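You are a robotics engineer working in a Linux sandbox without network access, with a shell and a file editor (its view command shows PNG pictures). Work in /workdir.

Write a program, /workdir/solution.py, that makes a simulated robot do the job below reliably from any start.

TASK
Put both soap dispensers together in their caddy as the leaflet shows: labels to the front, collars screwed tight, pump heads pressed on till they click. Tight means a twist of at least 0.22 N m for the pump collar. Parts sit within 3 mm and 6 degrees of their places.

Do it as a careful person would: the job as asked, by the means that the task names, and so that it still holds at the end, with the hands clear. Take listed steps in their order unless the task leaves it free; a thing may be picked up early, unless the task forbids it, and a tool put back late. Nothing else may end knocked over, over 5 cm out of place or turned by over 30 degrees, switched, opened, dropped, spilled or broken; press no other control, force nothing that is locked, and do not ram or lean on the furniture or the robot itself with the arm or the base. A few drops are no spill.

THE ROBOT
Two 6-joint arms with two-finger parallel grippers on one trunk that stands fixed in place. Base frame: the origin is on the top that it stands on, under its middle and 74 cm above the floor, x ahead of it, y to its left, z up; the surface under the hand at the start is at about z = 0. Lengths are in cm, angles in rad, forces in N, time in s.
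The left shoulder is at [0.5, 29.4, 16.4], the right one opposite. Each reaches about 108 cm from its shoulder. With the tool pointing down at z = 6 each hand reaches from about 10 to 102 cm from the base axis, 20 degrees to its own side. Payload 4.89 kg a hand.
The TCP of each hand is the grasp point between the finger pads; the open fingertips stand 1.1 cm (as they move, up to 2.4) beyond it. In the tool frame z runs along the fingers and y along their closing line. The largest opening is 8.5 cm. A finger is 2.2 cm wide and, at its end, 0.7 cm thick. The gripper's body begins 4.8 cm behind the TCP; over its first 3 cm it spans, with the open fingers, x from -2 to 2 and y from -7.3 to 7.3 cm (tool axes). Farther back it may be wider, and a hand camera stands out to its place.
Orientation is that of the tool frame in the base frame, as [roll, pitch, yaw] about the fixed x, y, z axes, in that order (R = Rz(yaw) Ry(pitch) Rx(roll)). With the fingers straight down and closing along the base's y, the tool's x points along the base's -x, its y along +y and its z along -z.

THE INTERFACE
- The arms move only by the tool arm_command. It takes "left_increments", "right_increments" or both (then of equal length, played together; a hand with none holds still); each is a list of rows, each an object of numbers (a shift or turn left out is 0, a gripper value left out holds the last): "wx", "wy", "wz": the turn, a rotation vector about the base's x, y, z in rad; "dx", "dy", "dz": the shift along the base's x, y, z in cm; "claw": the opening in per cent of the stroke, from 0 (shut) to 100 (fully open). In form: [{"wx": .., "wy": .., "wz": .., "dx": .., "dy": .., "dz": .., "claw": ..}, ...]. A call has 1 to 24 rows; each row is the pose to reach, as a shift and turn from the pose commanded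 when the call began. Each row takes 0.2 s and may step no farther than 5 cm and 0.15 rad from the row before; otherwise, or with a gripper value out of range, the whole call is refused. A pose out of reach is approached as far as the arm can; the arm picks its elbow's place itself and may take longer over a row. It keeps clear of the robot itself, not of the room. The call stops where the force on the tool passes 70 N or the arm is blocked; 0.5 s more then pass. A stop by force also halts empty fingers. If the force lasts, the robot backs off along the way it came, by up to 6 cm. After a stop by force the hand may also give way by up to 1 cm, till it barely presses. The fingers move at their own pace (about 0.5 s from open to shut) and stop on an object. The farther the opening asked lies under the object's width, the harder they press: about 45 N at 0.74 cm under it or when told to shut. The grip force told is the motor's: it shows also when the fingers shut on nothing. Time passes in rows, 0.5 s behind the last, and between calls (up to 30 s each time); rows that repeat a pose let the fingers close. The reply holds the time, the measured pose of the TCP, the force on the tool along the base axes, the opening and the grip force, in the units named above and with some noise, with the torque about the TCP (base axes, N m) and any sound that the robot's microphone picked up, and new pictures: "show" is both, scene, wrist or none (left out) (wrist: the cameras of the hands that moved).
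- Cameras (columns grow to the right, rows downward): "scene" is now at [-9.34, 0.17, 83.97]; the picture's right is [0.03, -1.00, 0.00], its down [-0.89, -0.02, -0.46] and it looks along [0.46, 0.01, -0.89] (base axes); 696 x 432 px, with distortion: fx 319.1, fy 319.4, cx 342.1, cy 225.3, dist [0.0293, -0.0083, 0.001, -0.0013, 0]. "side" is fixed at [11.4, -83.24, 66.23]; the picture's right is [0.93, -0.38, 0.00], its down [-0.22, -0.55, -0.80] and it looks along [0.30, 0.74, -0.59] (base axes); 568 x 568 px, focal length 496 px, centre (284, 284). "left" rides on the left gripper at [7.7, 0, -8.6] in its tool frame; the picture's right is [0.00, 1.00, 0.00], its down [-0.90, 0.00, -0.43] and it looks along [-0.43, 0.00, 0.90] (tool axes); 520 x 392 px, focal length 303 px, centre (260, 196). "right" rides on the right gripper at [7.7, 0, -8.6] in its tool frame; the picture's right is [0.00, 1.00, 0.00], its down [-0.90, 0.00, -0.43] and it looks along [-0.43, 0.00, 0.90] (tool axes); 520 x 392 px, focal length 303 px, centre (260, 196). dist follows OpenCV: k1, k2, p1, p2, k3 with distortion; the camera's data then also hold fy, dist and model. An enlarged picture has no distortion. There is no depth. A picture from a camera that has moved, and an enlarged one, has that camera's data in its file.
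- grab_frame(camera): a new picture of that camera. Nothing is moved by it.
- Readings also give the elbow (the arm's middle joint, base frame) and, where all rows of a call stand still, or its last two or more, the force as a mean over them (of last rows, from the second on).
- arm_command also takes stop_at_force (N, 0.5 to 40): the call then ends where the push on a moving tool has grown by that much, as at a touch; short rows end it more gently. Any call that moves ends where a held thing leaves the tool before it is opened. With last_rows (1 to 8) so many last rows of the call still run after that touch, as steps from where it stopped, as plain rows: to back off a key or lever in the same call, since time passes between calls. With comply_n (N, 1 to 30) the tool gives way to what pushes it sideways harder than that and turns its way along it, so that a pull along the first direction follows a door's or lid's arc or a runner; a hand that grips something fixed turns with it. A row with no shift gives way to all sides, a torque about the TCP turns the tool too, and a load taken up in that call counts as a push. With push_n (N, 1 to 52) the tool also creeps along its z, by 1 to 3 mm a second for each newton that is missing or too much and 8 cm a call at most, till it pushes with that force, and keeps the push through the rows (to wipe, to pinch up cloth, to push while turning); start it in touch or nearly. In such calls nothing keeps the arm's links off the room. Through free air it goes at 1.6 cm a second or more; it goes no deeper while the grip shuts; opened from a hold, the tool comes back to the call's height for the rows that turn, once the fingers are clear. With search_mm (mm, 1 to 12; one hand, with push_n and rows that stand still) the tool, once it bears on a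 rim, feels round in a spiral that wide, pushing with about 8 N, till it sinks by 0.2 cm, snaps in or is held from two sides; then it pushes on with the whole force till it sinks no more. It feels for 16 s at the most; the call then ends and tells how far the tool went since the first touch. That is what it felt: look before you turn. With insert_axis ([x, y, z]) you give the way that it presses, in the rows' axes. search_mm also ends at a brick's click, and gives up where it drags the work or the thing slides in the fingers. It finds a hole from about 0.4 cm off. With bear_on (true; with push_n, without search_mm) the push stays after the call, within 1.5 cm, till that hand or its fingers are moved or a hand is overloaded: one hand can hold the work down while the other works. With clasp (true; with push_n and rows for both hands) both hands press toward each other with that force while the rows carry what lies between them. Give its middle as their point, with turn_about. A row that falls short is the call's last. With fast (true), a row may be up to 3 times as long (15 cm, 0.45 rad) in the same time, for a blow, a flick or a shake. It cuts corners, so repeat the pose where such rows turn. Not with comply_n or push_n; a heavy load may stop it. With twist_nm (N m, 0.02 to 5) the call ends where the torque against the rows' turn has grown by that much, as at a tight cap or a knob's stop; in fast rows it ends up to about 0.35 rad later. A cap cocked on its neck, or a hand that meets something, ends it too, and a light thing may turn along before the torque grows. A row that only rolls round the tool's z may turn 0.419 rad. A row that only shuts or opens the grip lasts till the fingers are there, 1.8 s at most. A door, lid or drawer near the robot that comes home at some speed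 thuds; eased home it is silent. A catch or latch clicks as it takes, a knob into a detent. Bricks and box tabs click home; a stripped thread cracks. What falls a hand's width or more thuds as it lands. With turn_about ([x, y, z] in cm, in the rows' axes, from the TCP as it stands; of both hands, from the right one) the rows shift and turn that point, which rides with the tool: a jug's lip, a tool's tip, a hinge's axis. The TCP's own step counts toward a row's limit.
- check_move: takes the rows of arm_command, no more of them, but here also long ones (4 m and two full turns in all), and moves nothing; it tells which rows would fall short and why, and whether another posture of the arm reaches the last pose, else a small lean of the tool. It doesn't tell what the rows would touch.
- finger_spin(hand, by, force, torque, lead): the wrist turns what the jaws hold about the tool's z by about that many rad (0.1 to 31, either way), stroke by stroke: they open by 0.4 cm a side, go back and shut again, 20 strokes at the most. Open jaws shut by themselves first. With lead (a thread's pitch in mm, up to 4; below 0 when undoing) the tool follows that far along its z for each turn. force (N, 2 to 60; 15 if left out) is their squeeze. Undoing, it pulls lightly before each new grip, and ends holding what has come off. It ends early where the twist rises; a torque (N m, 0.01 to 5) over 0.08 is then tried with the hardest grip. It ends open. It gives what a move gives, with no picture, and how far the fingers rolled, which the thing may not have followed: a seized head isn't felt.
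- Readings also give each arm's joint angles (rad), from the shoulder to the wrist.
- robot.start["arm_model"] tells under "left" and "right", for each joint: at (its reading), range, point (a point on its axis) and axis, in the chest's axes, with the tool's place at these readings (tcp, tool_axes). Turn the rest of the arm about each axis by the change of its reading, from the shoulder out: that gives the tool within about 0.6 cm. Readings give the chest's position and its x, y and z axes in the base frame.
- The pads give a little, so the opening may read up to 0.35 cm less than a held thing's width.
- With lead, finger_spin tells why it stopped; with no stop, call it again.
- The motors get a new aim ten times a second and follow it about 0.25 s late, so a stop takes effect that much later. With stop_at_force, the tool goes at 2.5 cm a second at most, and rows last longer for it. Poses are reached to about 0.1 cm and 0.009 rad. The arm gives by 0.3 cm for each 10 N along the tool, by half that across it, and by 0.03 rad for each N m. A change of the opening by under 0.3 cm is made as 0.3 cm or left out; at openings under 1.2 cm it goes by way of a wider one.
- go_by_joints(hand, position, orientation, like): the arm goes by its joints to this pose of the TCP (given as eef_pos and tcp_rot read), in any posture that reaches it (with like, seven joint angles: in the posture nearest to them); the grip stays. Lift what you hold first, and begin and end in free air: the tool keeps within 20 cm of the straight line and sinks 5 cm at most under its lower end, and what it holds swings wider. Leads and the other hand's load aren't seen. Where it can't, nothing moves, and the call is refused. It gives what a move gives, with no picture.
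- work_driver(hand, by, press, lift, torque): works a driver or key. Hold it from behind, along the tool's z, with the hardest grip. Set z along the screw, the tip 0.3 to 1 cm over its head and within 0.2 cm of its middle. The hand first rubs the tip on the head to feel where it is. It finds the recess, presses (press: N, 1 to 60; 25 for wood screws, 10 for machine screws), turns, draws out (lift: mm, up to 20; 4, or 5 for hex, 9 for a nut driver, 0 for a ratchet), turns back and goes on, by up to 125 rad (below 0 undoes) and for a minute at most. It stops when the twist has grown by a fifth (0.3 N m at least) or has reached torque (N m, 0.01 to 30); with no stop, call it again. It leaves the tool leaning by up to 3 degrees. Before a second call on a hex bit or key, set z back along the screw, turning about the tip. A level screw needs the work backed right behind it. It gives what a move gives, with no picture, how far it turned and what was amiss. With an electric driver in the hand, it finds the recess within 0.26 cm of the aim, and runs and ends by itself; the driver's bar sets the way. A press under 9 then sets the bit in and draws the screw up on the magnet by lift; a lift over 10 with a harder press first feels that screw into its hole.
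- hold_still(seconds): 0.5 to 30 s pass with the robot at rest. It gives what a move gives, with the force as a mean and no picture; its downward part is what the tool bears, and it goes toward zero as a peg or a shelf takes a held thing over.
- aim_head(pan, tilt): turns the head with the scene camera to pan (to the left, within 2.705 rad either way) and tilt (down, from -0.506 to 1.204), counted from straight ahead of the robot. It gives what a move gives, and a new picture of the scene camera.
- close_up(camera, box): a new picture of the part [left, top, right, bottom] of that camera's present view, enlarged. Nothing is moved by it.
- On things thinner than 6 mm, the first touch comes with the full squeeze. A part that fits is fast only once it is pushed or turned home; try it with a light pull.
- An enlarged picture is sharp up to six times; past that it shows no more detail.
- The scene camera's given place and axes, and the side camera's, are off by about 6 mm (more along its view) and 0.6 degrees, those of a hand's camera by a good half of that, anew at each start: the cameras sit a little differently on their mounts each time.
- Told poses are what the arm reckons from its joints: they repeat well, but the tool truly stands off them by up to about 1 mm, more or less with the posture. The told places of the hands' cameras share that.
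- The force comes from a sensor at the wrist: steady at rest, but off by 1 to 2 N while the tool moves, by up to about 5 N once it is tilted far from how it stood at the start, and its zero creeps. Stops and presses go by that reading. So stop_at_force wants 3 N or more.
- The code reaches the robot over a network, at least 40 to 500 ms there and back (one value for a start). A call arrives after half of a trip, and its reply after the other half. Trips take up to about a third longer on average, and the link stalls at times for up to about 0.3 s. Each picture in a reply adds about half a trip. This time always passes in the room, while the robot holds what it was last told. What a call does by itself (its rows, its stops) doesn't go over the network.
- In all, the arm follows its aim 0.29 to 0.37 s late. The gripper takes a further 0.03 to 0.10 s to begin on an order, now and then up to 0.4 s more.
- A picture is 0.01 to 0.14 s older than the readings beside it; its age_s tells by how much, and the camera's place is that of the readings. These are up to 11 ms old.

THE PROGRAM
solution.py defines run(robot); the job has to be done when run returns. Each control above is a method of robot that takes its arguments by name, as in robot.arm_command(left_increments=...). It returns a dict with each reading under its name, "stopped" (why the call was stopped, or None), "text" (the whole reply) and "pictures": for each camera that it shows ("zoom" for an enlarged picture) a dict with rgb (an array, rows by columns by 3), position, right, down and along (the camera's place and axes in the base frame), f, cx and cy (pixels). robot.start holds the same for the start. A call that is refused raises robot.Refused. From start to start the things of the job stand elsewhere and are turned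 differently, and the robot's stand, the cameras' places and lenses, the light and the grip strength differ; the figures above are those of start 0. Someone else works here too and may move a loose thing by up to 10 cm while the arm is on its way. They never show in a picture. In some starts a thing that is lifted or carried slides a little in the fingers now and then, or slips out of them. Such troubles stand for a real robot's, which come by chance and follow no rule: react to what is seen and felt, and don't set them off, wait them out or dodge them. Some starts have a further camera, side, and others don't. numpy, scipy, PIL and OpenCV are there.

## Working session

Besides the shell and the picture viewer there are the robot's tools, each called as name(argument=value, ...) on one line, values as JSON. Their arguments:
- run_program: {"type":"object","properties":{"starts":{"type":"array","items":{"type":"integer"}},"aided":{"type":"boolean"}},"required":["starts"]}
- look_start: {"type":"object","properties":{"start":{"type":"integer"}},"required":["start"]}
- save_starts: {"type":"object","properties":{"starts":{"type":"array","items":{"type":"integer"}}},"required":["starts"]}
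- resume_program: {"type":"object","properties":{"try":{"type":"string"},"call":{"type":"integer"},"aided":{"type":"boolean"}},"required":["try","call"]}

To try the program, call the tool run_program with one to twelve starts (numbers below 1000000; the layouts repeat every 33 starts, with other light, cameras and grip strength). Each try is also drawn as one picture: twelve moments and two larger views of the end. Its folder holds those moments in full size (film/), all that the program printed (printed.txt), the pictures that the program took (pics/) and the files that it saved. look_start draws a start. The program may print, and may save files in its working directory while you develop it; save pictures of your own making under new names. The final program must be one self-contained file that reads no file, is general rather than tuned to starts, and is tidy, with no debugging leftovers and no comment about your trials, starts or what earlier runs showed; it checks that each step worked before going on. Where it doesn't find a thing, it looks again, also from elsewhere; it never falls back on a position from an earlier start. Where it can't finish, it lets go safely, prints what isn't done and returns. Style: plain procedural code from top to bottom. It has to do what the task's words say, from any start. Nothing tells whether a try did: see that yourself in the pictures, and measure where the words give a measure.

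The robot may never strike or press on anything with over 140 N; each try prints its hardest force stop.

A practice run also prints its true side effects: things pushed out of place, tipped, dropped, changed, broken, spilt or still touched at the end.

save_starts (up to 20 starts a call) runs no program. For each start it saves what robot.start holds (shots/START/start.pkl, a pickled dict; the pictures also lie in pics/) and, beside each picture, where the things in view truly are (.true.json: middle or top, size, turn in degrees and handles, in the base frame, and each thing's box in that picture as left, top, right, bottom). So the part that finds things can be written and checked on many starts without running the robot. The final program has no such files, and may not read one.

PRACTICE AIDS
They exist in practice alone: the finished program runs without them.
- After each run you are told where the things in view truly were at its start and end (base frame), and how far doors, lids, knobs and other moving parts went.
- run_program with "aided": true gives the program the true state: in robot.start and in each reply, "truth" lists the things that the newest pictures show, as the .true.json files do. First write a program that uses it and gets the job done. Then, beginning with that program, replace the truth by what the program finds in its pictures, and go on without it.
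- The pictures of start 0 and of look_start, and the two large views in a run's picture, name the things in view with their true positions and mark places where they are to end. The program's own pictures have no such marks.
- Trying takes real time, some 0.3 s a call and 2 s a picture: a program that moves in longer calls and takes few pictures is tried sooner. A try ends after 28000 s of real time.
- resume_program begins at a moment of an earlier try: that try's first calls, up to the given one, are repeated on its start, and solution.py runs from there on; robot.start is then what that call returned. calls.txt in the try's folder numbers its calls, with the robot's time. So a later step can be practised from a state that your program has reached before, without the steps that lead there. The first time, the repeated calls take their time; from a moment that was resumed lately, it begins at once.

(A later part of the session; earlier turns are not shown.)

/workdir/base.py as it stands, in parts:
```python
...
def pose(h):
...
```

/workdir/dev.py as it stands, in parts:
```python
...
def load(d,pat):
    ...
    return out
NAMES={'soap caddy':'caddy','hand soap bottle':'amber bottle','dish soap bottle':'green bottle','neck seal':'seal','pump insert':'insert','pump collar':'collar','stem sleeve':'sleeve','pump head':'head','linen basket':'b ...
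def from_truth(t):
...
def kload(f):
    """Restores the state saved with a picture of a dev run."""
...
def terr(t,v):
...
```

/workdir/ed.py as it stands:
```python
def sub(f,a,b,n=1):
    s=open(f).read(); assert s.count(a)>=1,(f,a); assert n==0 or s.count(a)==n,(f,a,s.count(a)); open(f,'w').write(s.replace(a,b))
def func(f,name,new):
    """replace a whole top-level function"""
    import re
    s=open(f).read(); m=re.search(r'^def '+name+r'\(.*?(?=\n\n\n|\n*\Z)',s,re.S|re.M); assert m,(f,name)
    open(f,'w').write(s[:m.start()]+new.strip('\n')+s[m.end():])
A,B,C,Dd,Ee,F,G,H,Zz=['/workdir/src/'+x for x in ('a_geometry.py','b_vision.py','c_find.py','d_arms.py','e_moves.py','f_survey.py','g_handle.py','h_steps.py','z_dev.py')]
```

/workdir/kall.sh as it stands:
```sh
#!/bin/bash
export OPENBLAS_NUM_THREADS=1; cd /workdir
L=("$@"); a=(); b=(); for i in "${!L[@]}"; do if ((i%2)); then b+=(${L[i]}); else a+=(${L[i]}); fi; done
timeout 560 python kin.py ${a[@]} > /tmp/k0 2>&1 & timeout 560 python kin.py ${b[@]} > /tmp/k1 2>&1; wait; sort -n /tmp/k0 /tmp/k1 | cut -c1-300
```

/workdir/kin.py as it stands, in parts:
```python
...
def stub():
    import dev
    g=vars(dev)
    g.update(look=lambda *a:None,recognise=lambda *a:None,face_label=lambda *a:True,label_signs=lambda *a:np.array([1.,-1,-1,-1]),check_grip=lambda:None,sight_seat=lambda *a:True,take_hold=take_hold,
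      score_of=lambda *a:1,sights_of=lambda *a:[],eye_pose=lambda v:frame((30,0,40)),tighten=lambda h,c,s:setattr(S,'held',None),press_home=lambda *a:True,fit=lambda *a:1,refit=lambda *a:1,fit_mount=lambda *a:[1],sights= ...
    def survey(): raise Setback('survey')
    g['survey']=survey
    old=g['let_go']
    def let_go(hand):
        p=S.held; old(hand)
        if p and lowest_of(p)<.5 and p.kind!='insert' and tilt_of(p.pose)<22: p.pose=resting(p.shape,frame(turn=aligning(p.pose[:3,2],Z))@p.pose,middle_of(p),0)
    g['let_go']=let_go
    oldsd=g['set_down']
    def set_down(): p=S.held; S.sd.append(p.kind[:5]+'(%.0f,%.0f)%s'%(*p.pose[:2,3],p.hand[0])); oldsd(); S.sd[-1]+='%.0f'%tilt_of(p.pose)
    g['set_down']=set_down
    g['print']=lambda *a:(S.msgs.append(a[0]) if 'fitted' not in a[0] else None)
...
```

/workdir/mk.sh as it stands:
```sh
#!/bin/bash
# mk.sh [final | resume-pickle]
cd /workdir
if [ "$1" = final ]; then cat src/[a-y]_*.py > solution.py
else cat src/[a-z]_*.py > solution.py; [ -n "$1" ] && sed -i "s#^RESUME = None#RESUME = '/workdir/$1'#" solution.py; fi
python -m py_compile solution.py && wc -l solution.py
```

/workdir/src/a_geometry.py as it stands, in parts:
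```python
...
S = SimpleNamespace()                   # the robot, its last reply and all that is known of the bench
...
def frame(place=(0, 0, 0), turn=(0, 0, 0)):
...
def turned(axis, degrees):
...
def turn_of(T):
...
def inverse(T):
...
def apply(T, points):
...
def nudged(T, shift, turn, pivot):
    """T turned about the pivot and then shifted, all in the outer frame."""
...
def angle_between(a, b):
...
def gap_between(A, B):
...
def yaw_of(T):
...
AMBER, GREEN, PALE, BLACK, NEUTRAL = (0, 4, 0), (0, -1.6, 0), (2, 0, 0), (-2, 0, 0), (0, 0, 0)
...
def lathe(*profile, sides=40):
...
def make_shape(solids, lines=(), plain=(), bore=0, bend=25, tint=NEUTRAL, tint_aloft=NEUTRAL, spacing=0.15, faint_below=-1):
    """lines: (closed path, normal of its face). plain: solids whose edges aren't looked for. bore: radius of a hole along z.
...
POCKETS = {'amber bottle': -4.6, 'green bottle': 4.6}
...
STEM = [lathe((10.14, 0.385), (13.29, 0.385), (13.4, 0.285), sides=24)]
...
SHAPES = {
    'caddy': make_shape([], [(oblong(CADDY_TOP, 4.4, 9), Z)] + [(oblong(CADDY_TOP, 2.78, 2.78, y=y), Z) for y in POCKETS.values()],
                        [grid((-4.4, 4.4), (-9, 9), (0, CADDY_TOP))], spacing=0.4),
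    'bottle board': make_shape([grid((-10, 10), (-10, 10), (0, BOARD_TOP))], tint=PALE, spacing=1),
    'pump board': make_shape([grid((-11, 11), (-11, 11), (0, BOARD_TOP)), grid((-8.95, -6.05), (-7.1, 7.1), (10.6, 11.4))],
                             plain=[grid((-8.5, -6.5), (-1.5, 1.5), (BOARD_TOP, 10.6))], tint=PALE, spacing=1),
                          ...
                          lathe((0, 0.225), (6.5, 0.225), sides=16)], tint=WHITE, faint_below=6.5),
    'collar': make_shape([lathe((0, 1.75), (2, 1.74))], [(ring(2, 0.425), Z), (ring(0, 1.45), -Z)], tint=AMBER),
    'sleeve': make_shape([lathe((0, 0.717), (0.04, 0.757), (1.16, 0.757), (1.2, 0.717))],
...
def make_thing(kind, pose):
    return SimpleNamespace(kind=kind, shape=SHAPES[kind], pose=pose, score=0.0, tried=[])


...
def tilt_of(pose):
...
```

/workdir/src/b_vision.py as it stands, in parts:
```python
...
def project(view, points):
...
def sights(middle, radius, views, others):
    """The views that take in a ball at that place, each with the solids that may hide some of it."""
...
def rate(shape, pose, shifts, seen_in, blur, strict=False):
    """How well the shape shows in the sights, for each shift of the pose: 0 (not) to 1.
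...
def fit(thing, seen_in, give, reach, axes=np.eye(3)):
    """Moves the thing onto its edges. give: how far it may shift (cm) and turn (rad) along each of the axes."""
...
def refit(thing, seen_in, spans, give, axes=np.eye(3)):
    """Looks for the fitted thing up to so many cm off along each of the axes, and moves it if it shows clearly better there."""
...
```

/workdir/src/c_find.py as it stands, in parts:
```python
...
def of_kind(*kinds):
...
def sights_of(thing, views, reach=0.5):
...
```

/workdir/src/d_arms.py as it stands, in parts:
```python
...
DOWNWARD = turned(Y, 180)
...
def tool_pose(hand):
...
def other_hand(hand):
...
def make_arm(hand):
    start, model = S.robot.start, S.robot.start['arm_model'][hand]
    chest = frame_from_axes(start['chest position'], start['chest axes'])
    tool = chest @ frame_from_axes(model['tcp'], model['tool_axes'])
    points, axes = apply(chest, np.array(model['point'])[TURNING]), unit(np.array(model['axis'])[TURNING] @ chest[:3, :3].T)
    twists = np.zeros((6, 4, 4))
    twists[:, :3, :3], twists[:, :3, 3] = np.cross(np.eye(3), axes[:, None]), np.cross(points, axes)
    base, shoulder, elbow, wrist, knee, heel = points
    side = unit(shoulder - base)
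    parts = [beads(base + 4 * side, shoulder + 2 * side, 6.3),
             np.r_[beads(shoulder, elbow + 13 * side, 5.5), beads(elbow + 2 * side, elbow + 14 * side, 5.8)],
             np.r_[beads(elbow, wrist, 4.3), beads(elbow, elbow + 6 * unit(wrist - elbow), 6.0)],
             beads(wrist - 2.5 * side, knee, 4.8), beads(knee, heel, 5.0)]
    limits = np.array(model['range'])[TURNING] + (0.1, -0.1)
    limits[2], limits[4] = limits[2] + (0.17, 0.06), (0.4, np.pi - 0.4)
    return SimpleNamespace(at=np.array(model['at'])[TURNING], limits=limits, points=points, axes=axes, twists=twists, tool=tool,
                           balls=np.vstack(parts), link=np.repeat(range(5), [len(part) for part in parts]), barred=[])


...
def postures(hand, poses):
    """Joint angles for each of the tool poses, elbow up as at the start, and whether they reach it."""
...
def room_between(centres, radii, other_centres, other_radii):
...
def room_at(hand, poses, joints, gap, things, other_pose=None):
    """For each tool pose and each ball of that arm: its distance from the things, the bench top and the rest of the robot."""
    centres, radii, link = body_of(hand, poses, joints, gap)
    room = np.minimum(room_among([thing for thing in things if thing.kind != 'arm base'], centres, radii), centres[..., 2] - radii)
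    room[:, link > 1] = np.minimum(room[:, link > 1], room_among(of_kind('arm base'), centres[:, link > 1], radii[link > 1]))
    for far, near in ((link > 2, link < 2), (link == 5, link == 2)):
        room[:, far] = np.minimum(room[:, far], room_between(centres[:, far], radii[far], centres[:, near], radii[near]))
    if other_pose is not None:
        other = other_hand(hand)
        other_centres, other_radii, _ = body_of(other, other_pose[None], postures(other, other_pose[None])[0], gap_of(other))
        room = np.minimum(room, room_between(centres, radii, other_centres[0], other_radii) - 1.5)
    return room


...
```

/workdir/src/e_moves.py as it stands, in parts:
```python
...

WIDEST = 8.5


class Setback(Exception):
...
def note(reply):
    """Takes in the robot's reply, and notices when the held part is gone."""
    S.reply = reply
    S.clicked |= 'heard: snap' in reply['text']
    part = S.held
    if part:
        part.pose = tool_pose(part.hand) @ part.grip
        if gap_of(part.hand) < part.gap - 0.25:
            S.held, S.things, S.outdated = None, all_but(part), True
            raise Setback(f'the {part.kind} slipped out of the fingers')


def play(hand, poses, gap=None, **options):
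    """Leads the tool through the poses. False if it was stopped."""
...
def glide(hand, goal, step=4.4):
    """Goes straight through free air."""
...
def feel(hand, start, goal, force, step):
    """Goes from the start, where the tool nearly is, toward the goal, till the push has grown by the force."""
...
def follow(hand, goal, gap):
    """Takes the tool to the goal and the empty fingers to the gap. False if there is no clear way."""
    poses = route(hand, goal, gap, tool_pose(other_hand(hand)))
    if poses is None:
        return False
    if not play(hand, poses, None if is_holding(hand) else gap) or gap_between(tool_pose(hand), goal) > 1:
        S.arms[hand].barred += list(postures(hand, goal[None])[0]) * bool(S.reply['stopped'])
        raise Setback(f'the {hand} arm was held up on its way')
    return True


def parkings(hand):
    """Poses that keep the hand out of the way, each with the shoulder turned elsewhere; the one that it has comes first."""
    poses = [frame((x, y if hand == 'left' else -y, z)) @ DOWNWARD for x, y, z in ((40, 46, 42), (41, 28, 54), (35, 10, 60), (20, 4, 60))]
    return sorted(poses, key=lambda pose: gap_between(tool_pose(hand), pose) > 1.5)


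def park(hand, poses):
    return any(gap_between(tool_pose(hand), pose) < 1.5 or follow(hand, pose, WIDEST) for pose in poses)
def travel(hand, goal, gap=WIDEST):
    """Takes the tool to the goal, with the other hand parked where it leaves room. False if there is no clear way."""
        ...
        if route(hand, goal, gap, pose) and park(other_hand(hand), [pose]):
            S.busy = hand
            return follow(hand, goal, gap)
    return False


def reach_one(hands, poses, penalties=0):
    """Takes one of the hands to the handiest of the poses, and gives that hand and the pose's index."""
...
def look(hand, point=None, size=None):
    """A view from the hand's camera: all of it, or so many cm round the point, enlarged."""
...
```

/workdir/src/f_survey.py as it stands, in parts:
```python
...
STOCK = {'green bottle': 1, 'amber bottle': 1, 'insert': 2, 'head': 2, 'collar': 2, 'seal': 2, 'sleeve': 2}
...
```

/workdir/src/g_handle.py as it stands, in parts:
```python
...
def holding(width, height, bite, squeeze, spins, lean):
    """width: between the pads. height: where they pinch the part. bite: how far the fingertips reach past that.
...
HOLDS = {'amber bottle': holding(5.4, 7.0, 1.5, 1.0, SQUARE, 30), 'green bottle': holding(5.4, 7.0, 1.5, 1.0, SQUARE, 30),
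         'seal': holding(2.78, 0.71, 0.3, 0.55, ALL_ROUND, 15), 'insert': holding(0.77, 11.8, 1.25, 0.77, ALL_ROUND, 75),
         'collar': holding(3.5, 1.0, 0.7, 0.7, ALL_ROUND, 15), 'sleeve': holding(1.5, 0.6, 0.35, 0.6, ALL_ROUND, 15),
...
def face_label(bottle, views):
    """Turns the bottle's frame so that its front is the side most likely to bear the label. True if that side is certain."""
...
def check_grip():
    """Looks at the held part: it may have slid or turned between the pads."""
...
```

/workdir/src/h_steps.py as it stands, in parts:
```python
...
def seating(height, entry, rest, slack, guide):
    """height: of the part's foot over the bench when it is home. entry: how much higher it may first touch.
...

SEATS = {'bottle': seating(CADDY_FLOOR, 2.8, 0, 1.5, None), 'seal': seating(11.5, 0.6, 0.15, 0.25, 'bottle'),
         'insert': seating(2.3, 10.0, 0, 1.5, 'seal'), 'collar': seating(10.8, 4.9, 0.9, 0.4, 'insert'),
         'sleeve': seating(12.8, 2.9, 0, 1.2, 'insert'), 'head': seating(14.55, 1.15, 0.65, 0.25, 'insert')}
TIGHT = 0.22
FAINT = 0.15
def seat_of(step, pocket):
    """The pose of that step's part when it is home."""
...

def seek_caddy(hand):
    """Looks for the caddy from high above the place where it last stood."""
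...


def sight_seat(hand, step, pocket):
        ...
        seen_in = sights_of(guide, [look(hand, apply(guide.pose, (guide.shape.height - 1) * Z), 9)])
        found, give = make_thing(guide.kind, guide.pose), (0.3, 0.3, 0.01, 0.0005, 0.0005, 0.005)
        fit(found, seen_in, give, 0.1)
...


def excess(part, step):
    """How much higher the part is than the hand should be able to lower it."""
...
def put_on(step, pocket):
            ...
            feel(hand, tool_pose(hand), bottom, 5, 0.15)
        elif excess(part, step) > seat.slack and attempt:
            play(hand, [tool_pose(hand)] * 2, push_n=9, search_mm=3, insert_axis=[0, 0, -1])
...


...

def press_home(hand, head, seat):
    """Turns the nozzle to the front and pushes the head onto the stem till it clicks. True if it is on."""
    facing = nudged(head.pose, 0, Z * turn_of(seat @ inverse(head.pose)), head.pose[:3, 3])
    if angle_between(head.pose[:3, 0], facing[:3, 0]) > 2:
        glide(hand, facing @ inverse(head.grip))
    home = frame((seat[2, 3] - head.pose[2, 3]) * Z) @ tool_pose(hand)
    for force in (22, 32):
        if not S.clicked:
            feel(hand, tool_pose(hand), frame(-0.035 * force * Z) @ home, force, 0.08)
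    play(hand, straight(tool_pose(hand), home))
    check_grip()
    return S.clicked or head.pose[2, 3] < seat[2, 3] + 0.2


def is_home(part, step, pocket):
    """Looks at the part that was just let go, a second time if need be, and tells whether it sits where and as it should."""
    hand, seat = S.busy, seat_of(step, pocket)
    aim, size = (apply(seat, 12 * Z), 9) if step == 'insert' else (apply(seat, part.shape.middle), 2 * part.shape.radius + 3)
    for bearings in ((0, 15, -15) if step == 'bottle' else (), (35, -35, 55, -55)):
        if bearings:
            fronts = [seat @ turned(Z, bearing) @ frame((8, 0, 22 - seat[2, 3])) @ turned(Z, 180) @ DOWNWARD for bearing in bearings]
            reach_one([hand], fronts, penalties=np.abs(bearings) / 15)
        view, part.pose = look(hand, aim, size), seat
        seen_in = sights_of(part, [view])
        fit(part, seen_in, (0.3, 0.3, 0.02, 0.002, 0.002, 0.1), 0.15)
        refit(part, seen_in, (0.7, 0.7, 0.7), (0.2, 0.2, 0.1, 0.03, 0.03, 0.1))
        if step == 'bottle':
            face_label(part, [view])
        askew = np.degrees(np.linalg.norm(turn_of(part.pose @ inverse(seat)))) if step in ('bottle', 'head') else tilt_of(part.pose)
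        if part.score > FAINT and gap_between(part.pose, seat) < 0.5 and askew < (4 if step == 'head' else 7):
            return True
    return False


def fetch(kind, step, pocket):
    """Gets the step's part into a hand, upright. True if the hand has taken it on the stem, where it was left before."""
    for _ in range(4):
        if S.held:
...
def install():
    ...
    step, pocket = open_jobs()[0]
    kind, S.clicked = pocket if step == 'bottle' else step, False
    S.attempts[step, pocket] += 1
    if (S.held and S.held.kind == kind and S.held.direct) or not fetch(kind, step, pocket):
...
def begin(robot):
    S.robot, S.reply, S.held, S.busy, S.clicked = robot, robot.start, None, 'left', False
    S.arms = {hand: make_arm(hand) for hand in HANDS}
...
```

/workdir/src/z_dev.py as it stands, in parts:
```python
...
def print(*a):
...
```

```bash
cd /workdir && cat > /tmp/e1.py <<'EOF'
import sys; sys.path.insert(0,'/workdir')
from ed import *
sub(Dd,"room_between(centres, radii, other_centres[0], other_radii) - 1.5)","room_between(centres, radii, other_centres[0], other_radii.clip(5)) - 1.5)")
sub(Ee,"""    S.clicked |= 'heard: snap' in reply['text']
    part = S.held
    if part:
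""","""    part = S.held
    if part:
        part.clicked |= 'heard: snap' in reply['text']
""")
sub(A,"score=0.0, tried=[])","score=0.0, tried=[], clicked=False)")
sub(Ee,"""        S.arms[hand].barred += list(postures(hand, goal[None])[0]) * bool(S.reply['stopped'])
""","""        S.arms[hand].barred += list(postures(hand, goal[None])[0]) * bool(S.reply['stopped'])
        S.arms[other_hand(hand)].in_the_way = 'the other arm' in S.reply['text']
""")
sub(Dd,"barred=[])","barred=[], in_the_way=False)")
func(Ee,'parkings','''
def parkings(hand):
    """Poses that keep the hand out of the way, each with the shoulder turned elsewhere.
    The one that it has comes first, unless it was in the way there."""
    poses = [frame((x, y if hand == 'left' else -y, z)) @ DOWNWARD for x, y, z in ((40, 46, 42), (41, 28, 54), (35, 10, 60), (20, 4, 60))]
    return sorted(poses, key=lambda pose: gap_between(tool_pose(hand), pose) > 1.5, reverse=S.arms[hand].in_the_way)
''')
sub(Ee,"""            S.busy = hand
""","""            S.busy, S.arms[other_hand(hand)].in_the_way = hand, False
""")
sub(G,"holding(2.78, 0.71, 0.3, 0.55,","holding(2.78, 0.71, 0.45, 0.55,")
sub(H,"'seal': seating(11.5, 0.6, 0.15, 0.25, 'bottle')","'seal': seating(11.5, 0.6, 0.25, 0.22, 'bottle')")
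sub(H,"seating(12.8, 2.9, 0, 1.2, 'insert')","seating(12.8, 2.9, 0, 0.9, 'insert')")
sub(H,"elif excess(part, step) > seat.slack and attempt:","elif excess(part, step) > seat.slack and attempt and step != 'insert':")
func(H,'press_home','''
def press_home(hand, head, seat):
    """Turns the nozzle to the front and pushes the head onto the stem till it clicks. True if it is on."""
    facing = nudged(head.pose, 0, Z * turn_of(seat @ inverse(head.pose)), head.pose[:3, 3])
    if angle_between(head.pose[:3, 0], facing[:3, 0]) > 2:
        glide(hand, facing @ inverse(head.grip))
    home = frame((seat[2, 3] - head.pose[2, 3]) * Z) @ tool_pose(hand)
    for force in (22, 32):
        if not head.clicked:
            feel(hand, tool_pose(hand), frame(-GIVE * (force + 3) * Z) @ home, force, 0.08)
            play(hand, [frame(GIVE * S.reply[hand + '_contact_force'][2] * Z) @ tool_pose(hand)])
    check_grip()
    return head.clicked or head.pose[2, 3] < seat[2, 3] + 0.2
''')
sub(Ee,"WIDEST = 8.5\n","WIDEST = 8.5\nGIVE = 0.03                             # of the arm along the tool, in cm for each newton\n")
func(H,'is_home','''
def is_home(part, step, pocket):
    """Looks at the part that was just let go, from further sides if need be, and tells whether it sits where and as it should."""
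    hand, seat, views = S.busy, seat_of(step, pocket), []
    aim, size = (apply(seat, 12 * Z), 9) if step == 'insert' else (apply(seat, part.shape.middle), 2 * part.shape.radius + 3)
    for bearings in ((0, 15, -15) if step == 'bottle' else (), (35, 55, 15), (-35, -55, -15)):
        if bearings:
            fronts = [seat @ turned(Z, bearing) @ frame((8, 0, 22 - seat[2, 3])) @ turned(Z, 180) @ DOWNWARD for bearing in bearings]
            reach_one([hand], fronts, penalties=np.arange(3))
        views.append(look(hand, aim, size))
        part.pose, rise_by = seat, 0.7 * (len(views) > 2)
        seen_in = sights_of(part, views[-2:])
        fit(part, seen_in, (0.3, 0.3, 0.02, 0.002, 0.002, 0.1), 0.15)
        refit(part, seen_in, (0.7, 0.7, rise_by), (0.2, 0.2, 0.01 + rise_by / 7, 0.03, 0.03, 0.1))
        if step == 'bottle':
            face_label(part, views)
        askew = np.degrees(np.linalg.norm(turn_of(part.pose @ inverse(seat)))) if step in ('bottle', 'head') else tilt_of(part.pose)
        if part.score > FAINT and gap_between(part.pose, seat) < 0.5 and askew < (4 if step == 'head' else 7):
            return True
    if part.score < 2 * FAINT:
        part.pose = seat
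    return False
''')
sub(H,"    kind, S.clicked = pocket if step == 'bottle' else step, False\n","    kind = pocket if step == 'bottle' else step\n")
sub(H,"S.robot, S.reply, S.held, S.busy, S.clicked = robot, robot.start, None, 'left', False","S.robot, S.reply, S.held, S.busy = robot, robot.start, None, 'left'")
EOF
python /tmp/e1.py; cat > /tmp/q.py <<'EOF'
import sys; sys.path.insert(0,'/workdir')
from dev import *
for f in sorted(glob.glob('runs/020_*/k/*.pkl')):
    p=pickle.load(open(f,'rb'))
    if 'is_home' not in p['why']: continue
    v=kload(f)
    last=[t for t,x in zip(S.things,p['things']) if not x[3] and t.kind in STOCK and t.pose[2,3]>0.7 and np.hypot(*(t.pose-of_kind('caddy')[0].pose)[:2,3])<5.5]
    if not last: continue
    part=last[0]; step='bottle' if part.kind in POCKETS else part.kind
    seat=part.pose.copy(); seat[2,3]=SEATS[step].height; seat=frame(seat[:3,3])@turned(Z,yaw_of(of_kind('caddy')[0].pose))
    part.pose=seat; seen_in=sights_of(part,[v]); a=fit(part, seen_in, (0.3, 0.3, 0.02, 0.002, 0.002, 0.1), 0.15); b=refit(part, seen_in, (0.7, 0.7, 0), (0.2, 0.2, 0.01, 0.03, 0.03, 0.1))
    print(f[5:],step,'%.2f %.2f'%(a,b),(part.pose-seat)[:3,3].round(2),terr(part,v))
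EOF
OPENBLAS_NUM_THREADS=1 python /tmp/q.py | sort -k2,2 -s
```

```text
020_start10/k/0063.pkl bottle 0.50 0.50 [ 0.02 -0.01 -0.  ] err[ 0.16  0.05 -0.05] tt0
020_start10/k/0089.pkl bottle 0.49 0.49 [ 0.01 -0.07 -0.  ] err[-0.05 -0.06 -0.05] tt0
020_start12/k/0060.pkl bottle 0.43 0.43 [-0.02 -0.03 -0.  ] err[ 0.07 -0.05 -0.05] tt0
020_start12/k/0092.pkl bottle 0.46 0.46 [ 0.14  0.07 -0.  ] err[ 0.1  -0.03 -0.05] tt0
020_start3/k/0061.pkl bottle 0.43 0.43 [0.07 0.12 0.  ] err[ 0.22  0.01 -0.05] tt0
020_start3/k/0086.pkl bottle 0.43 0.43 [ 0.13 -0.12 -0.  ] err[ 0.12 -0.05 -0.05] tt0
020_start7/k/0062.pkl bottle 0.50 0.50 [ 0.08  0.14 -0.  ] err[-0.1   0.04 -0.05] tt0
020_start7/k/0086.pkl bottle 0.45 0.45 [-0.09  0.1  -0.  ] err[-0.1   0.05 -0.05] tt0
020_start12/k/0195.pkl collar 0.52 0.52 [ 0.1   0.04 -0.01] err[-0.   -0.13 -0.01] tt0
020_start12/k/0223.pkl collar 0.47 0.47 [-0.16 -0.04 -0.  ] err[ 0.05 -0.04 -0.  ] tt0
020_start7/k/0198.pkl collar 0.43 0.54 [-0.11 -0.18 -0.  ] err[-0.02  0.01 -0.  ] tt0
020_start7/k/0237.pkl collar 0.53 0.53 [ 0.02 -0.01 -0.  ] err[-0.03 -0.06 -0.  ] tt0
020_start12/k/0290.pkl head 0.41 0.41 [-0.02  0.08 -0.  ] err[ 0.07 -0.04 -0.05] tt1
020_start12/k/0333.pkl head 0.41 0.41 [ 0.19 -0.02  0.  ] err[ 0.03 -0.08 -0.05] tt2
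020_start7/k/0315.pkl head 0.26 0.26 [-0.06  0.02 -0.  ] err[-0.01  0.07 -0.05] tt2
020_start7/k/0337.pkl head 0.53 0.53 [ 0.03  0.   -0.  ] err[-0.03 -0.    0.05] tt1
020_start12/k/0146.pkl insert 0.26 0.26 [-0.04 -0.04  0.  ] err[ 0.   -0.01  0.  ] tt0
020_start12/k/0164.pkl insert 0.26 0.26 [-0.06 -0.14  0.  ] err[-0.03 -0.02  0.  ] tt0
020_start3/k/0139.pkl insert 0.11 0.11 [-0.04  0.05  0.  ] err[0.21 0.12 0.  ] tt0
020_start3/k/0141.pkl insert 0.07 0.17 [0.83 0.11 0.  ] err[0.23 0.08 0.  ] tt0
020_start3/k/0229.pkl insert 0.03 0.03 [0.04 0.1  0.  ] err[-0.02 -1.02  0.  ] tt0
020_start7/k/0142.pkl insert 0.27 0.27 [0.02 0.09 0.  ] err[-0.02  0.05  0.  ] tt0
020_start7/k/0160.pkl insert 0.41 0.41 [ 0.04 -0.05 -0.  ] err[ 0.03  0.01 -0.  ] tt0
020_start12/k/0109.pkl seal 0.64 0.64 [ 0. -0.  0.] err[ 0.07 -0.05  0.  ] tt0
020_start12/k/0128.pkl seal 0.67 0.67 [-0.05 -0.02  0.01] err[ 0.01 -0.02  0.01] tt0
020_start3/k/0103.pkl seal 0.65 0.65 [-0.    0.05  0.01] err[ 0.01 -0.05  0.01] tt0
020_start3/k/0121.pkl seal 0.65 0.65 [ 0.02 -0.09  0.01] err[0.18 0.04 0.01] tt0
020_start7/k/0103.pkl seal 0.70 0.70 [-0.08 -0.03  0.01] err[-0.05  0.04  0.01] tt0
020_start7/k/0122.pkl seal 0.68 0.68 [0.02 0.03 0.01] err[ 0.03 -0.06  0.01] tt0
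020_start12/k/0241.pkl sleeve 0.58 0.58 [0.12 0.   0.  ] err[ 0.03 -0.04  0.  ] tt0
020_start12/k/0259.pkl sleeve 0.60 0.60 [-0.03  0.02  0.  ] err[ 0.01 -0.04  0.  ] tt0
020_start7/k/0265.pkl sleeve 0.53 0.53 [-0.07  0.02 -0.  ] err[-0.02 -0.04 -0.  ] tt0
020_start7/k/0283.pkl sleeve 0.37 0.37 [ 0.01 -0.01  0.  ] err[-0.05  0.05  0.  ] tt0
```

```bash
cd /workdir && cat > /tmp/q.py <<'EOF'
import sys; sys.path.insert(0,'/workdir')
from dev import *
V={'ins':SHAPES['insert'],'stem':make_shape(STEM,spacing=.1),'stemP':make_shape(STEM,spacing=.1,tint_aloft=PALE),'topP':make_shape([lathe((11,.385),(13.29,.385),(13.4,.285),sides=24)],spacing=.1,tint_aloft=PALE),
   'cap':make_shape([*STEM,lathe((9.83,1.39),(10,1.39),(10.14,1.29))],bend=180,spacing=.1,tint_aloft=PALE)}
SHAPES.update(V)
for f in sorted(glob.glob('runs/020_*/k/*.pkl')+glob.glob('runs/017_*/k/*.pkl')):
    p=pickle.load(open(f,'rb'))
    if 'is_home' not in p['why'] and 'sight_seat' not in p['why']: continue
    if p['f']<330*1.2 and 'sight' in p['why']: continue
    v=kload(f)
    c=[t for t in v.truth if t['name']=='neck seal' and t['centre'][2]>11.5 and t['centre'][2]<12.3]
    if not c: continue
    g=min(c,key=lambda t:np.linalg.norm(project(v,np.array(t['centre']))-v.centre))
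    if np.linalg.norm(project(v,np.array(g['centre'])+2*Z)-v.centre)>120: continue
    on=[NAMES[t['name']][:3] for t in v.truth if t['name'] in NAMES and np.hypot(*(np.array(t['centre'])-g['centre'])[:2])<.5 and 8.5<t['centre'][2]<16 and 'seal' not in t['name']]
    if 'hea' in on: continue
    others=[t for t in S.things if not (t.kind=='insert' and np.hypot(*(t.pose[:2,3]-g['centre'][:2]))<1)]
    out=''
    for k in V:
        t=make_thing(k,frame((*g['centre'][:2],2.3))); seen=sights(apply(t.pose,12*Z),4,[v],others); give=(0.3, 0.3, 0.01, 0.0005, 0.0005, 0.005)
        fit(t,seen,give,.1); refit(t,seen,(.5,.5,0),give); e=t.pose[:2,3]-g['centre'][:2]
        out+=' | %s %.2f %.2f (%5.2f %5.2f)'%(k,t.score,rate(t.shape,t.pose,np.zeros((1,3)),seen,.04)[0],*e)
    print('%-12s'%('+'.join(sorted(on)) or '-'),f[5:-4].replace('start','').replace('/k',''),p['why'][5:9],out)
EOF
OPENBLAS_NUM_THREADS=1 python /tmp/q.py | sort -k1,1 -s
```

```text
-            017_10/0113 is_h  | ins 0.08 0.18 (-0.01 -0.05) | stem 0.05 0.10 (-0.10  0.05) | stemP -0.02 0.06 (-0.10  0.05) | topP 0.01 0.07 (-0.09  0.09) | cap 0.40 0.41 ( 0.11  0.02)
-            017_10/0131 is_h  | ins 0.10 0.23 (-0.06 -0.05) | stem 0.02 0.03 (-0.01 -0.06) | stemP -0.04 0.01 (-0.01 -0.06) | topP -0.01 0.05 ( 0.10  0.06) | cap 0.42 0.40 ( 0.12  0.08)
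-            020_12/0109 is_h  | ins 0.09 0.20 (-0.10 -0.04) | stem 0.01 0.03 ( 0.03  0.07) | stemP 0.08 0.19 (-0.58  0.73) | topP 0.00 0.04 ( 0.08  0.07) | cap 0.34 0.37 ( 0.07 -0.06)
-            020_12/0128 is_h  | ins 0.05 0.11 (-0.08 -0.01) | stem 0.04 0.07 (-0.04  0.04) | stemP -0.02 0.05 (-0.04  0.04) | topP -0.01 0.03 (-0.05  0.05) | cap 0.26 0.32 ( 0.01 -0.03)
-            020_3/0103 is_h  | ins 0.10 0.21 (-0.08  0.09) | stem 0.02 0.05 (-0.03  0.09) | stemP -0.00 0.04 (-0.03  0.09) | topP 0.02 0.06 (-0.02  0.10) | cap 0.27 0.32 ( 0.00 -0.04)
-            020_3/0121 is_h  | ins 0.07 0.18 ( 0.01 -0.03) | stem 0.03 0.08 (-0.10  0.03) | stemP 0.08 0.19 (-0.73  0.54) | topP -0.02 0.02 (-0.03  0.09) | cap 0.14 0.23 ( 0.03 -0.03)
-            020_3/0170 sigh  | ins 0.08 0.16 (-0.09 -0.18) | stem 0.02 0.04 (-0.04  0.13) | stemP -0.00 0.03 (-0.04  0.13) | topP 0.01 0.05 (-0.07 -0.05) | cap 0.36 0.38 ( 0.05 -0.12)
-            020_7/0103 is_h  | ins 0.07 0.17 (-0.07 -0.10) | stem 0.03 0.06 ( 0.03 -0.03) | stemP -0.02 0.04 ( 0.03 -0.03) | topP -0.01 0.05 ( 0.03 -0.02) | cap 0.26 0.29 (-0.06  0.04)
-            020_7/0122 is_h  | ins 0.05 0.10 ( 0.06  0.00) | stem 0.02 0.05 (-0.03 -0.03) | stemP -0.01 0.04 (-0.03 -0.03) | topP -0.00 0.04 (-0.03 -0.02) | cap 0.37 0.40 ( 0.03 -0.06)
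col+ins      020_12/0195 is_h  | ins 0.26 0.30 ( 0.00 -0.09) | stem 0.55 0.56 (-0.00 -0.09) | stemP 0.60 0.57 (-0.00 -0.09) | topP 0.62 0.59 (-0.00 -0.09) | cap 0.45 0.48 (-0.00 -0.09)
col+ins      020_12/0223 is_h  | ins 0.38 0.41 ( 0.01 -0.03) | stem 0.59 0.60 (-0.00 -0.03) | stemP 0.62 0.61 (-0.00 -0.03) | topP 0.66 0.63 (-0.00 -0.03) | cap 0.47 0.49 (-0.00 -0.03)
col+ins      020_12/0233 sigh  | ins 0.18 0.29 (-0.04 -0.07) | stem 0.36 0.44 (-0.05 -0.08) | stemP 0.52 0.51 (-0.05 -0.08) | topP 0.46 0.50 (-0.05 -0.09) | cap 0.14 0.35 (-0.06 -0.09)
col+ins      020_12/0251 sigh  | ins 0.28 0.29 ( 0.01 -0.02) | stem 0.40 0.48 (-0.00 -0.03) | stemP 0.55 0.55 (-0.00 -0.03) | topP 0.48 0.52 (-0.01 -0.04) | cap 0.43 0.45 (-0.01 -0.04)
col+ins      020_7/0198 is_h  | ins 0.26 0.30 (-0.03  0.01) | stem 0.56 0.53 (-0.03  0.01) | stemP 0.60 0.55 (-0.03  0.01) | topP 0.65 0.64 (-0.03  0.01) | cap 0.48 0.49 (-0.03  0.01)
col+ins      020_7/0237 is_h  | ins 0.32 0.33 ( 0.06  0.02) | stem 0.59 0.59 ( 0.05  0.02) | stemP 0.62 0.59 ( 0.05  0.02) | topP 0.68 0.65 ( 0.05  0.02) | cap 0.47 0.48 ( 0.05  0.02)
col+ins      020_7/0247 sigh  | ins 0.26 0.26 (-0.01  0.03) | stem 0.39 0.48 (-0.00  0.02) | stemP 0.54 0.55 (-0.00  0.02) | topP 0.51 0.55 (-0.01  0.01) | cap 0.45 0.46 (-0.01  0.01)
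col+ins      020_7/0256 sigh  | ins 0.22 0.22 (-0.01  0.05) | stem 0.36 0.45 (-0.01  0.05) | stemP 0.53 0.54 (-0.01  0.05) | topP 0.50 0.55 (-0.02  0.04) | cap 0.40 0.44 (-0.02  0.04)
col+ins      020_7/0275 sigh  | ins 0.28 0.31 ( 0.06  0.04) | stem 0.35 0.44 ( 0.05  0.03) | stemP 0.50 0.52 ( 0.05  0.03) | topP 0.47 0.52 ( 0.06  0.04) | cap 0.41 0.41 ( 0.05  0.03)
col+ins      020_7/0276 sigh  | ins 0.40 0.39 ( 0.04  0.03) | stem 0.53 0.56 ( 0.04  0.03) | stemP 0.61 0.60 ( 0.04  0.03) | topP 0.54 0.58 ( 0.04  0.03) | cap 0.52 0.53 ( 0.04  0.03)
col+ins+sle  020_12/0241 is_h  | ins 0.35 0.36 (-0.07 -0.12) | stem 0.60 0.57 (-0.08 -0.11) | stemP 0.61 0.57 (-0.08 -0.11) | topP 0.65 0.62 (-0.08 -0.11) | cap 0.46 0.48 (-0.07 -0.11)
col+ins+sle  020_12/0259 is_h  | ins 0.32 0.34 ( 0.00 -0.05) | stem 0.56 0.58 (-0.00 -0.05) | stemP 0.58 0.58 (-0.00 -0.05) | topP 0.62 0.61 (-0.00 -0.05) | cap 0.48 0.50 ( 0.00 -0.04)
col+ins+sle  020_12/0269 sigh  | ins 0.22 0.26 (-0.06 -0.09) | stem 0.36 0.41 (-0.06 -0.10) | stemP 0.48 0.46 (-0.06 -0.10) | topP 0.50 0.49 (-0.07 -0.09) | cap 0.37 0.36 (-0.07 -0.10)
col+ins+sle  020_12/0290 is_h  | ins 0.18 0.21 (-0.80 -0.32) | stem 0.15 0.21 (-0.48 -0.37) | stemP 0.12 0.16 (-0.48 -0.37) | topP 0.14 0.18 (-0.39 -0.39) | cap 0.06 0.14 (-0.66 -0.24)
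col+ins+sle  020_12/0300 sigh  | ins 0.25 0.27 (-0.03 -0.07) | stem 0.42 0.46 (-0.03 -0.08) | stemP 0.52 0.50 (-0.03 -0.08) | topP 0.54 0.51 (-0.03 -0.07) | cap 0.41 0.43 (-0.04 -0.08)
col+ins+sle  020_12/0333 is_h  | ins 0.00 0.00 ( 0.00  0.00) | stem 0.00 0.00 ( 0.00  0.00) | stemP 0.00 0.00 ( 0.00  0.00) | topP 0.00 0.00 ( 0.00  0.00) | cap 0.00 0.00 ( 0.00  0.00)
col+ins+sle  020_7/0265 is_h  | ins 0.41 0.39 (-0.06  0.06) | stem 0.58 0.57 (-0.06  0.06) | stemP 0.60 0.58 (-0.06  0.06) | topP 0.62 0.61 (-0.06  0.06) | cap 0.45 0.47 (-0.06  0.06)
col+ins+sle  020_7/0283 is_h  | ins 0.37 0.35 ( 0.04  0.05) | stem 0.53 0.56 ( 0.04  0.04) | stemP 0.54 0.56 ( 0.04  0.04) | topP 0.59 0.61 ( 0.04  0.04) | cap 0.45 0.46 ( 0.05  0.04)
col+ins+sle  020_7/0293 sigh  | ins 0.26 0.29 (-0.07  0.07) | stem 0.38 0.43 (-0.07  0.06) | stemP 0.50 0.47 (-0.07  0.06) | topP 0.52 0.51 (-0.07  0.06) | cap 0.38 0.41 (-0.07  0.05)
col+ins+sle  020_7/0294 sigh  | ins 0.31 0.32 (-0.07  0.05) | stem 0.50 0.49 (-0.08  0.05) | stemP 0.55 0.51 (-0.08  0.05) | topP 0.57 0.55 (-0.08  0.05) | cap 0.44 0.45 (-0.08  0.05)
col+ins+sle  020_7/0315 is_h  | ins 0.07 0.17 (-0.31 -0.42) | stem 0.10 0.20 (-0.53 -0.31) | stemP 0.21 0.25 (-0.53 -0.31) | topP 0.22 0.27 (-0.63 -0.33) | cap 0.00 0.00 ( 0.00  0.00)
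col+ins+sle  020_7/0326 sigh  | ins 0.14 0.18 (-0.01  0.04) | stem 0.30 0.40 (-0.01  0.03) | stemP 0.33 0.41 (-0.01  0.03) | topP 0.34 0.43 (-0.01  0.03) | cap 0.32 0.34 ( 0.00  0.02)
col+ins+sle  020_7/0327 sigh  | ins 0.21 0.24 ( 0.01  0.03) | stem 0.44 0.51 ( 0.01  0.03) | stemP 0.31 0.45 ( 0.01  0.03) | topP 0.34 0.47 ( 0.01  0.03) | cap 0.37 0.42 ( 0.00  0.02)
col+ins+sle  020_7/0337 is_h  | ins 0.00 0.00 ( 0.00  0.00) | stem 0.00 0.00 ( 0.00  0.00) | stemP 0.00 0.00 ( 0.00  0.00) | topP 0.00 0.00 ( 0.00  0.00) | cap 0.00 0.00 ( 0.00  0.00)
ins          017_10/0149 is_h  | ins 0.31 0.48 (-0.07  0.02) | stem 0.49 0.58 (-0.07  0.01) | stemP 0.43 0.53 (-0.07  0.01) | topP 0.35 0.49 (-0.07  0.01) | cap 0.67 0.70 (-0.07  0.01)
ins          020_12/0146 is_h  | ins 0.28 0.44 ( 0.01 -0.10) | stem 0.57 0.60 ( 0.02 -0.09) | stemP 0.55 0.57 ( 0.02 -0.09) | topP 0.47 0.53 ( 0.02 -0.09) | cap 0.67 0.72 ( 0.03 -0.07)
ins          020_12/0164 is_h  | ins 0.30 0.47 (-0.02 -0.11) | stem 0.56 0.63 (-0.03 -0.10) | stemP 0.49 0.56 (-0.03 -0.10) | topP 0.39 0.49 (-0.03 -0.10) | cap 0.65 0.69 (-0.03 -0.08)
ins          020_12/0174 sigh  | ins 0.15 0.32 (-0.00 -0.07) | stem 0.45 0.56 ( 0.00 -0.06) | stemP 0.49 0.56 ( 0.00 -0.06) | topP 0.43 0.50 ( 0.00 -0.06) | cap 0.53 0.65 ( 0.01 -0.06)
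ins          020_12/0205 sigh  | ins 0.20 0.29 ( 0.01 -0.10) | stem 0.46 0.53 ( 0.00 -0.10) | stemP 0.47 0.52 ( 0.00 -0.10) | topP 0.38 0.46 (-0.00 -0.11) | cap 0.60 0.66 (-0.02 -0.11)
ins          020_3/0139 is_h  | ins 0.12 0.29 (-0.08  0.01) | stem 0.23 0.40 ( 0.13  0.08) | stemP 0.20 0.37 ( 0.13  0.08) | topP 0.19 0.36 ( 0.13  0.08) | cap 0.61 0.59 ( 0.12  0.08)
ins          020_3/0227 is_h  | ins 0.16 0.26 ( 0.04  0.07) | stem 0.28 0.33 ( 0.04  0.04) | stemP 0.28 0.34 ( 0.04  0.04) | topP 0.31 0.36 ( 0.09  0.15) | cap 0.31 0.44 ( 0.02 -0.03)
ins          020_7/0142 is_h  | ins 0.38 0.50 (-0.03  0.04) | stem 0.58 0.61 (-0.01  0.05) | stemP 0.60 0.62 (-0.01  0.05) | topP 0.51 0.57 (-0.01  0.05) | cap 0.60 0.66 (-0.04  0.01)
ins          020_7/0160 is_h  | ins 0.34 0.50 ( 0.03 -0.09) | stem 0.58 0.62 ( 0.02 -0.09) | stemP 0.62 0.63 ( 0.02 -0.09) | topP 0.54 0.60 ( 0.02 -0.10) | cap 0.48 0.61 ( 0.01 -0.08)
ins          020_7/0170 sigh  | ins 0.25 0.37 (-0.05  0.03) | stem 0.44 0.52 (-0.03  0.06) | stemP 0.52 0.55 (-0.03  0.06) | topP 0.44 0.50 (-0.04  0.04) | cap 0.50 0.60 (-0.05  0.03)
ins          020_7/0171 sigh  | ins 0.31 0.47 (-0.04  0.03) | stem 0.60 0.62 (-0.03  0.05) | stemP 0.61 0.62 (-0.03  0.05) | topP 0.52 0.57 (-0.03  0.04) | cap 0.62 0.67 (-0.05  0.01)
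ins          020_7/0180 sigh  | ins 0.33 0.41 (-0.02  0.07) | stem 0.44 0.52 (-0.02  0.10) | stemP 0.54 0.57 (-0.02  0.10) | topP 0.47 0.52 (-0.03  0.09) | cap 0.47 0.58 (-0.04  0.03)
ins          020_7/0181 sigh  | ins 0.43 0.52 (-0.03  0.07) | stem 0.59 0.60 (-0.03  0.09) | stemP 0.59 0.59 (-0.03  0.09) | topP 0.50 0.54 (-0.03  0.09) | cap 0.57 0.65 (-0.05  0.02)
ins          020_7/0208 sigh  | ins 0.26 0.40 ( 0.04 -0.05) | stem 0.44 0.53 ( 0.03 -0.07) | stemP 0.52 0.56 ( 0.03 -0.07) | topP 0.47 0.56 ( 0.03 -0.07) | cap 0.37 0.53 ( 0.01 -0.06)
ins          020_7/0209 sigh  | ins 0.39 0.49 ( 0.02 -0.07) | stem 0.53 0.57 ( 0.02 -0.06) | stemP 0.55 0.58 ( 0.02 -0.06) | topP 0.48 0.56 ( 0.02 -0.07) | cap 0.46 0.58 ( 0.01 -0.05)
ins          020_7/0217 sigh  | ins 0.22 0.39 ( 0.05 -0.02) | stem 0.47 0.53 ( 0.04 -0.05) | stemP 0.56 0.57 ( 0.04 -0.05) | topP 0.50 0.55 ( 0.04 -0.06) | cap 0.41 0.57 ( 0.01 -0.08)
ins          020_7/0218 sigh  | ins 0.35 0.49 ( 0.03 -0.07) | stem 0.56 0.59 ( 0.04 -0.06) | stemP 0.58 0.59 ( 0.04 -0.06) | topP 0.53 0.59 ( 0.03 -0.06) | cap 0.47 0.60 ( 0.01 -0.07)
```

```bash
cd /workdir && cat > /tmp/e1.py <<'EOF'
import sys; sys.path.insert(0,'/workdir')
from ed import *
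sub(A,"    'collar': make_shape(","    'stem': make_shape(STEM, spacing=0.1),\n    'collar': make_shape(")
sub(H,"""def seek_caddy(hand):""",'''def showing(part, pose):
    """What there is to see of the part when it sits at that pose on a bottle."""
    return make_thing('stem' if part.kind == 'insert' else part.kind, pose)


def seek_caddy(hand):''')
sub(H,"found, give = make_thing(guide.kind, guide.pose),","found, give = showing(guide, guide.pose),")
sub(H,"""        part.pose, rise_by = seat, 0.7 * (len(views) > 2)
        seen_in = sights_of(part, views[-2:])
        fit(part, seen_in, (0.3, 0.3, 0.02, 0.002, 0.002, 0.1), 0.15)
        refit(part, seen_in, (0.7, 0.7, rise_by), (0.2, 0.2, 0.01 + rise_by / 7, 0.03, 0.03, 0.1))
""","""        found, seen_in, higher = showing(part, seat), sights_of(part, views[-2:]), 0.7 * (len(views) > 2)
        fit(found, seen_in, (0.3, 0.3, 0.02, 0.002, 0.002, 0.1), 0.15)
        refit(found, seen_in, (0.7, 0.7, higher), (0.2, 0.2, 0.01 + higher / 7, *[0.002 if step == 'insert' else 0.03] * 2, 0.1))
        part.pose, part.score = found.pose, found.score
""")
EOF
python /tmp/e1.py; ./kall.sh 10 12 1 2 ; ./mk.sh
```

```text
1 views [3, 3, 5, 7] 2 t 56 190 cpu 8 OPEN 12 [] ["the amber bottle does not sit as it should @('bottle', 'amber bottle')"] []
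2 views [3, 3, 5, 7] 2 t 57 202 cpu 8 OPEN 12 [] ["the green bottle does not sit as it should @('bottle', 'green bottle')"] []
10 views [3, 3, 5, 4] 2 t 57 215 cpu 12 OPEN 12 [] ["the green bottle does not sit as it should @('bottle', 'green bottle')"] []
12 views [3, 3, 5, 7] 2 t 55 199 cpu 10 OPEN 12 [] ["the green bottle does not sit as it should @('bottle', 'green bottle')"] []
1726 solution.py
```

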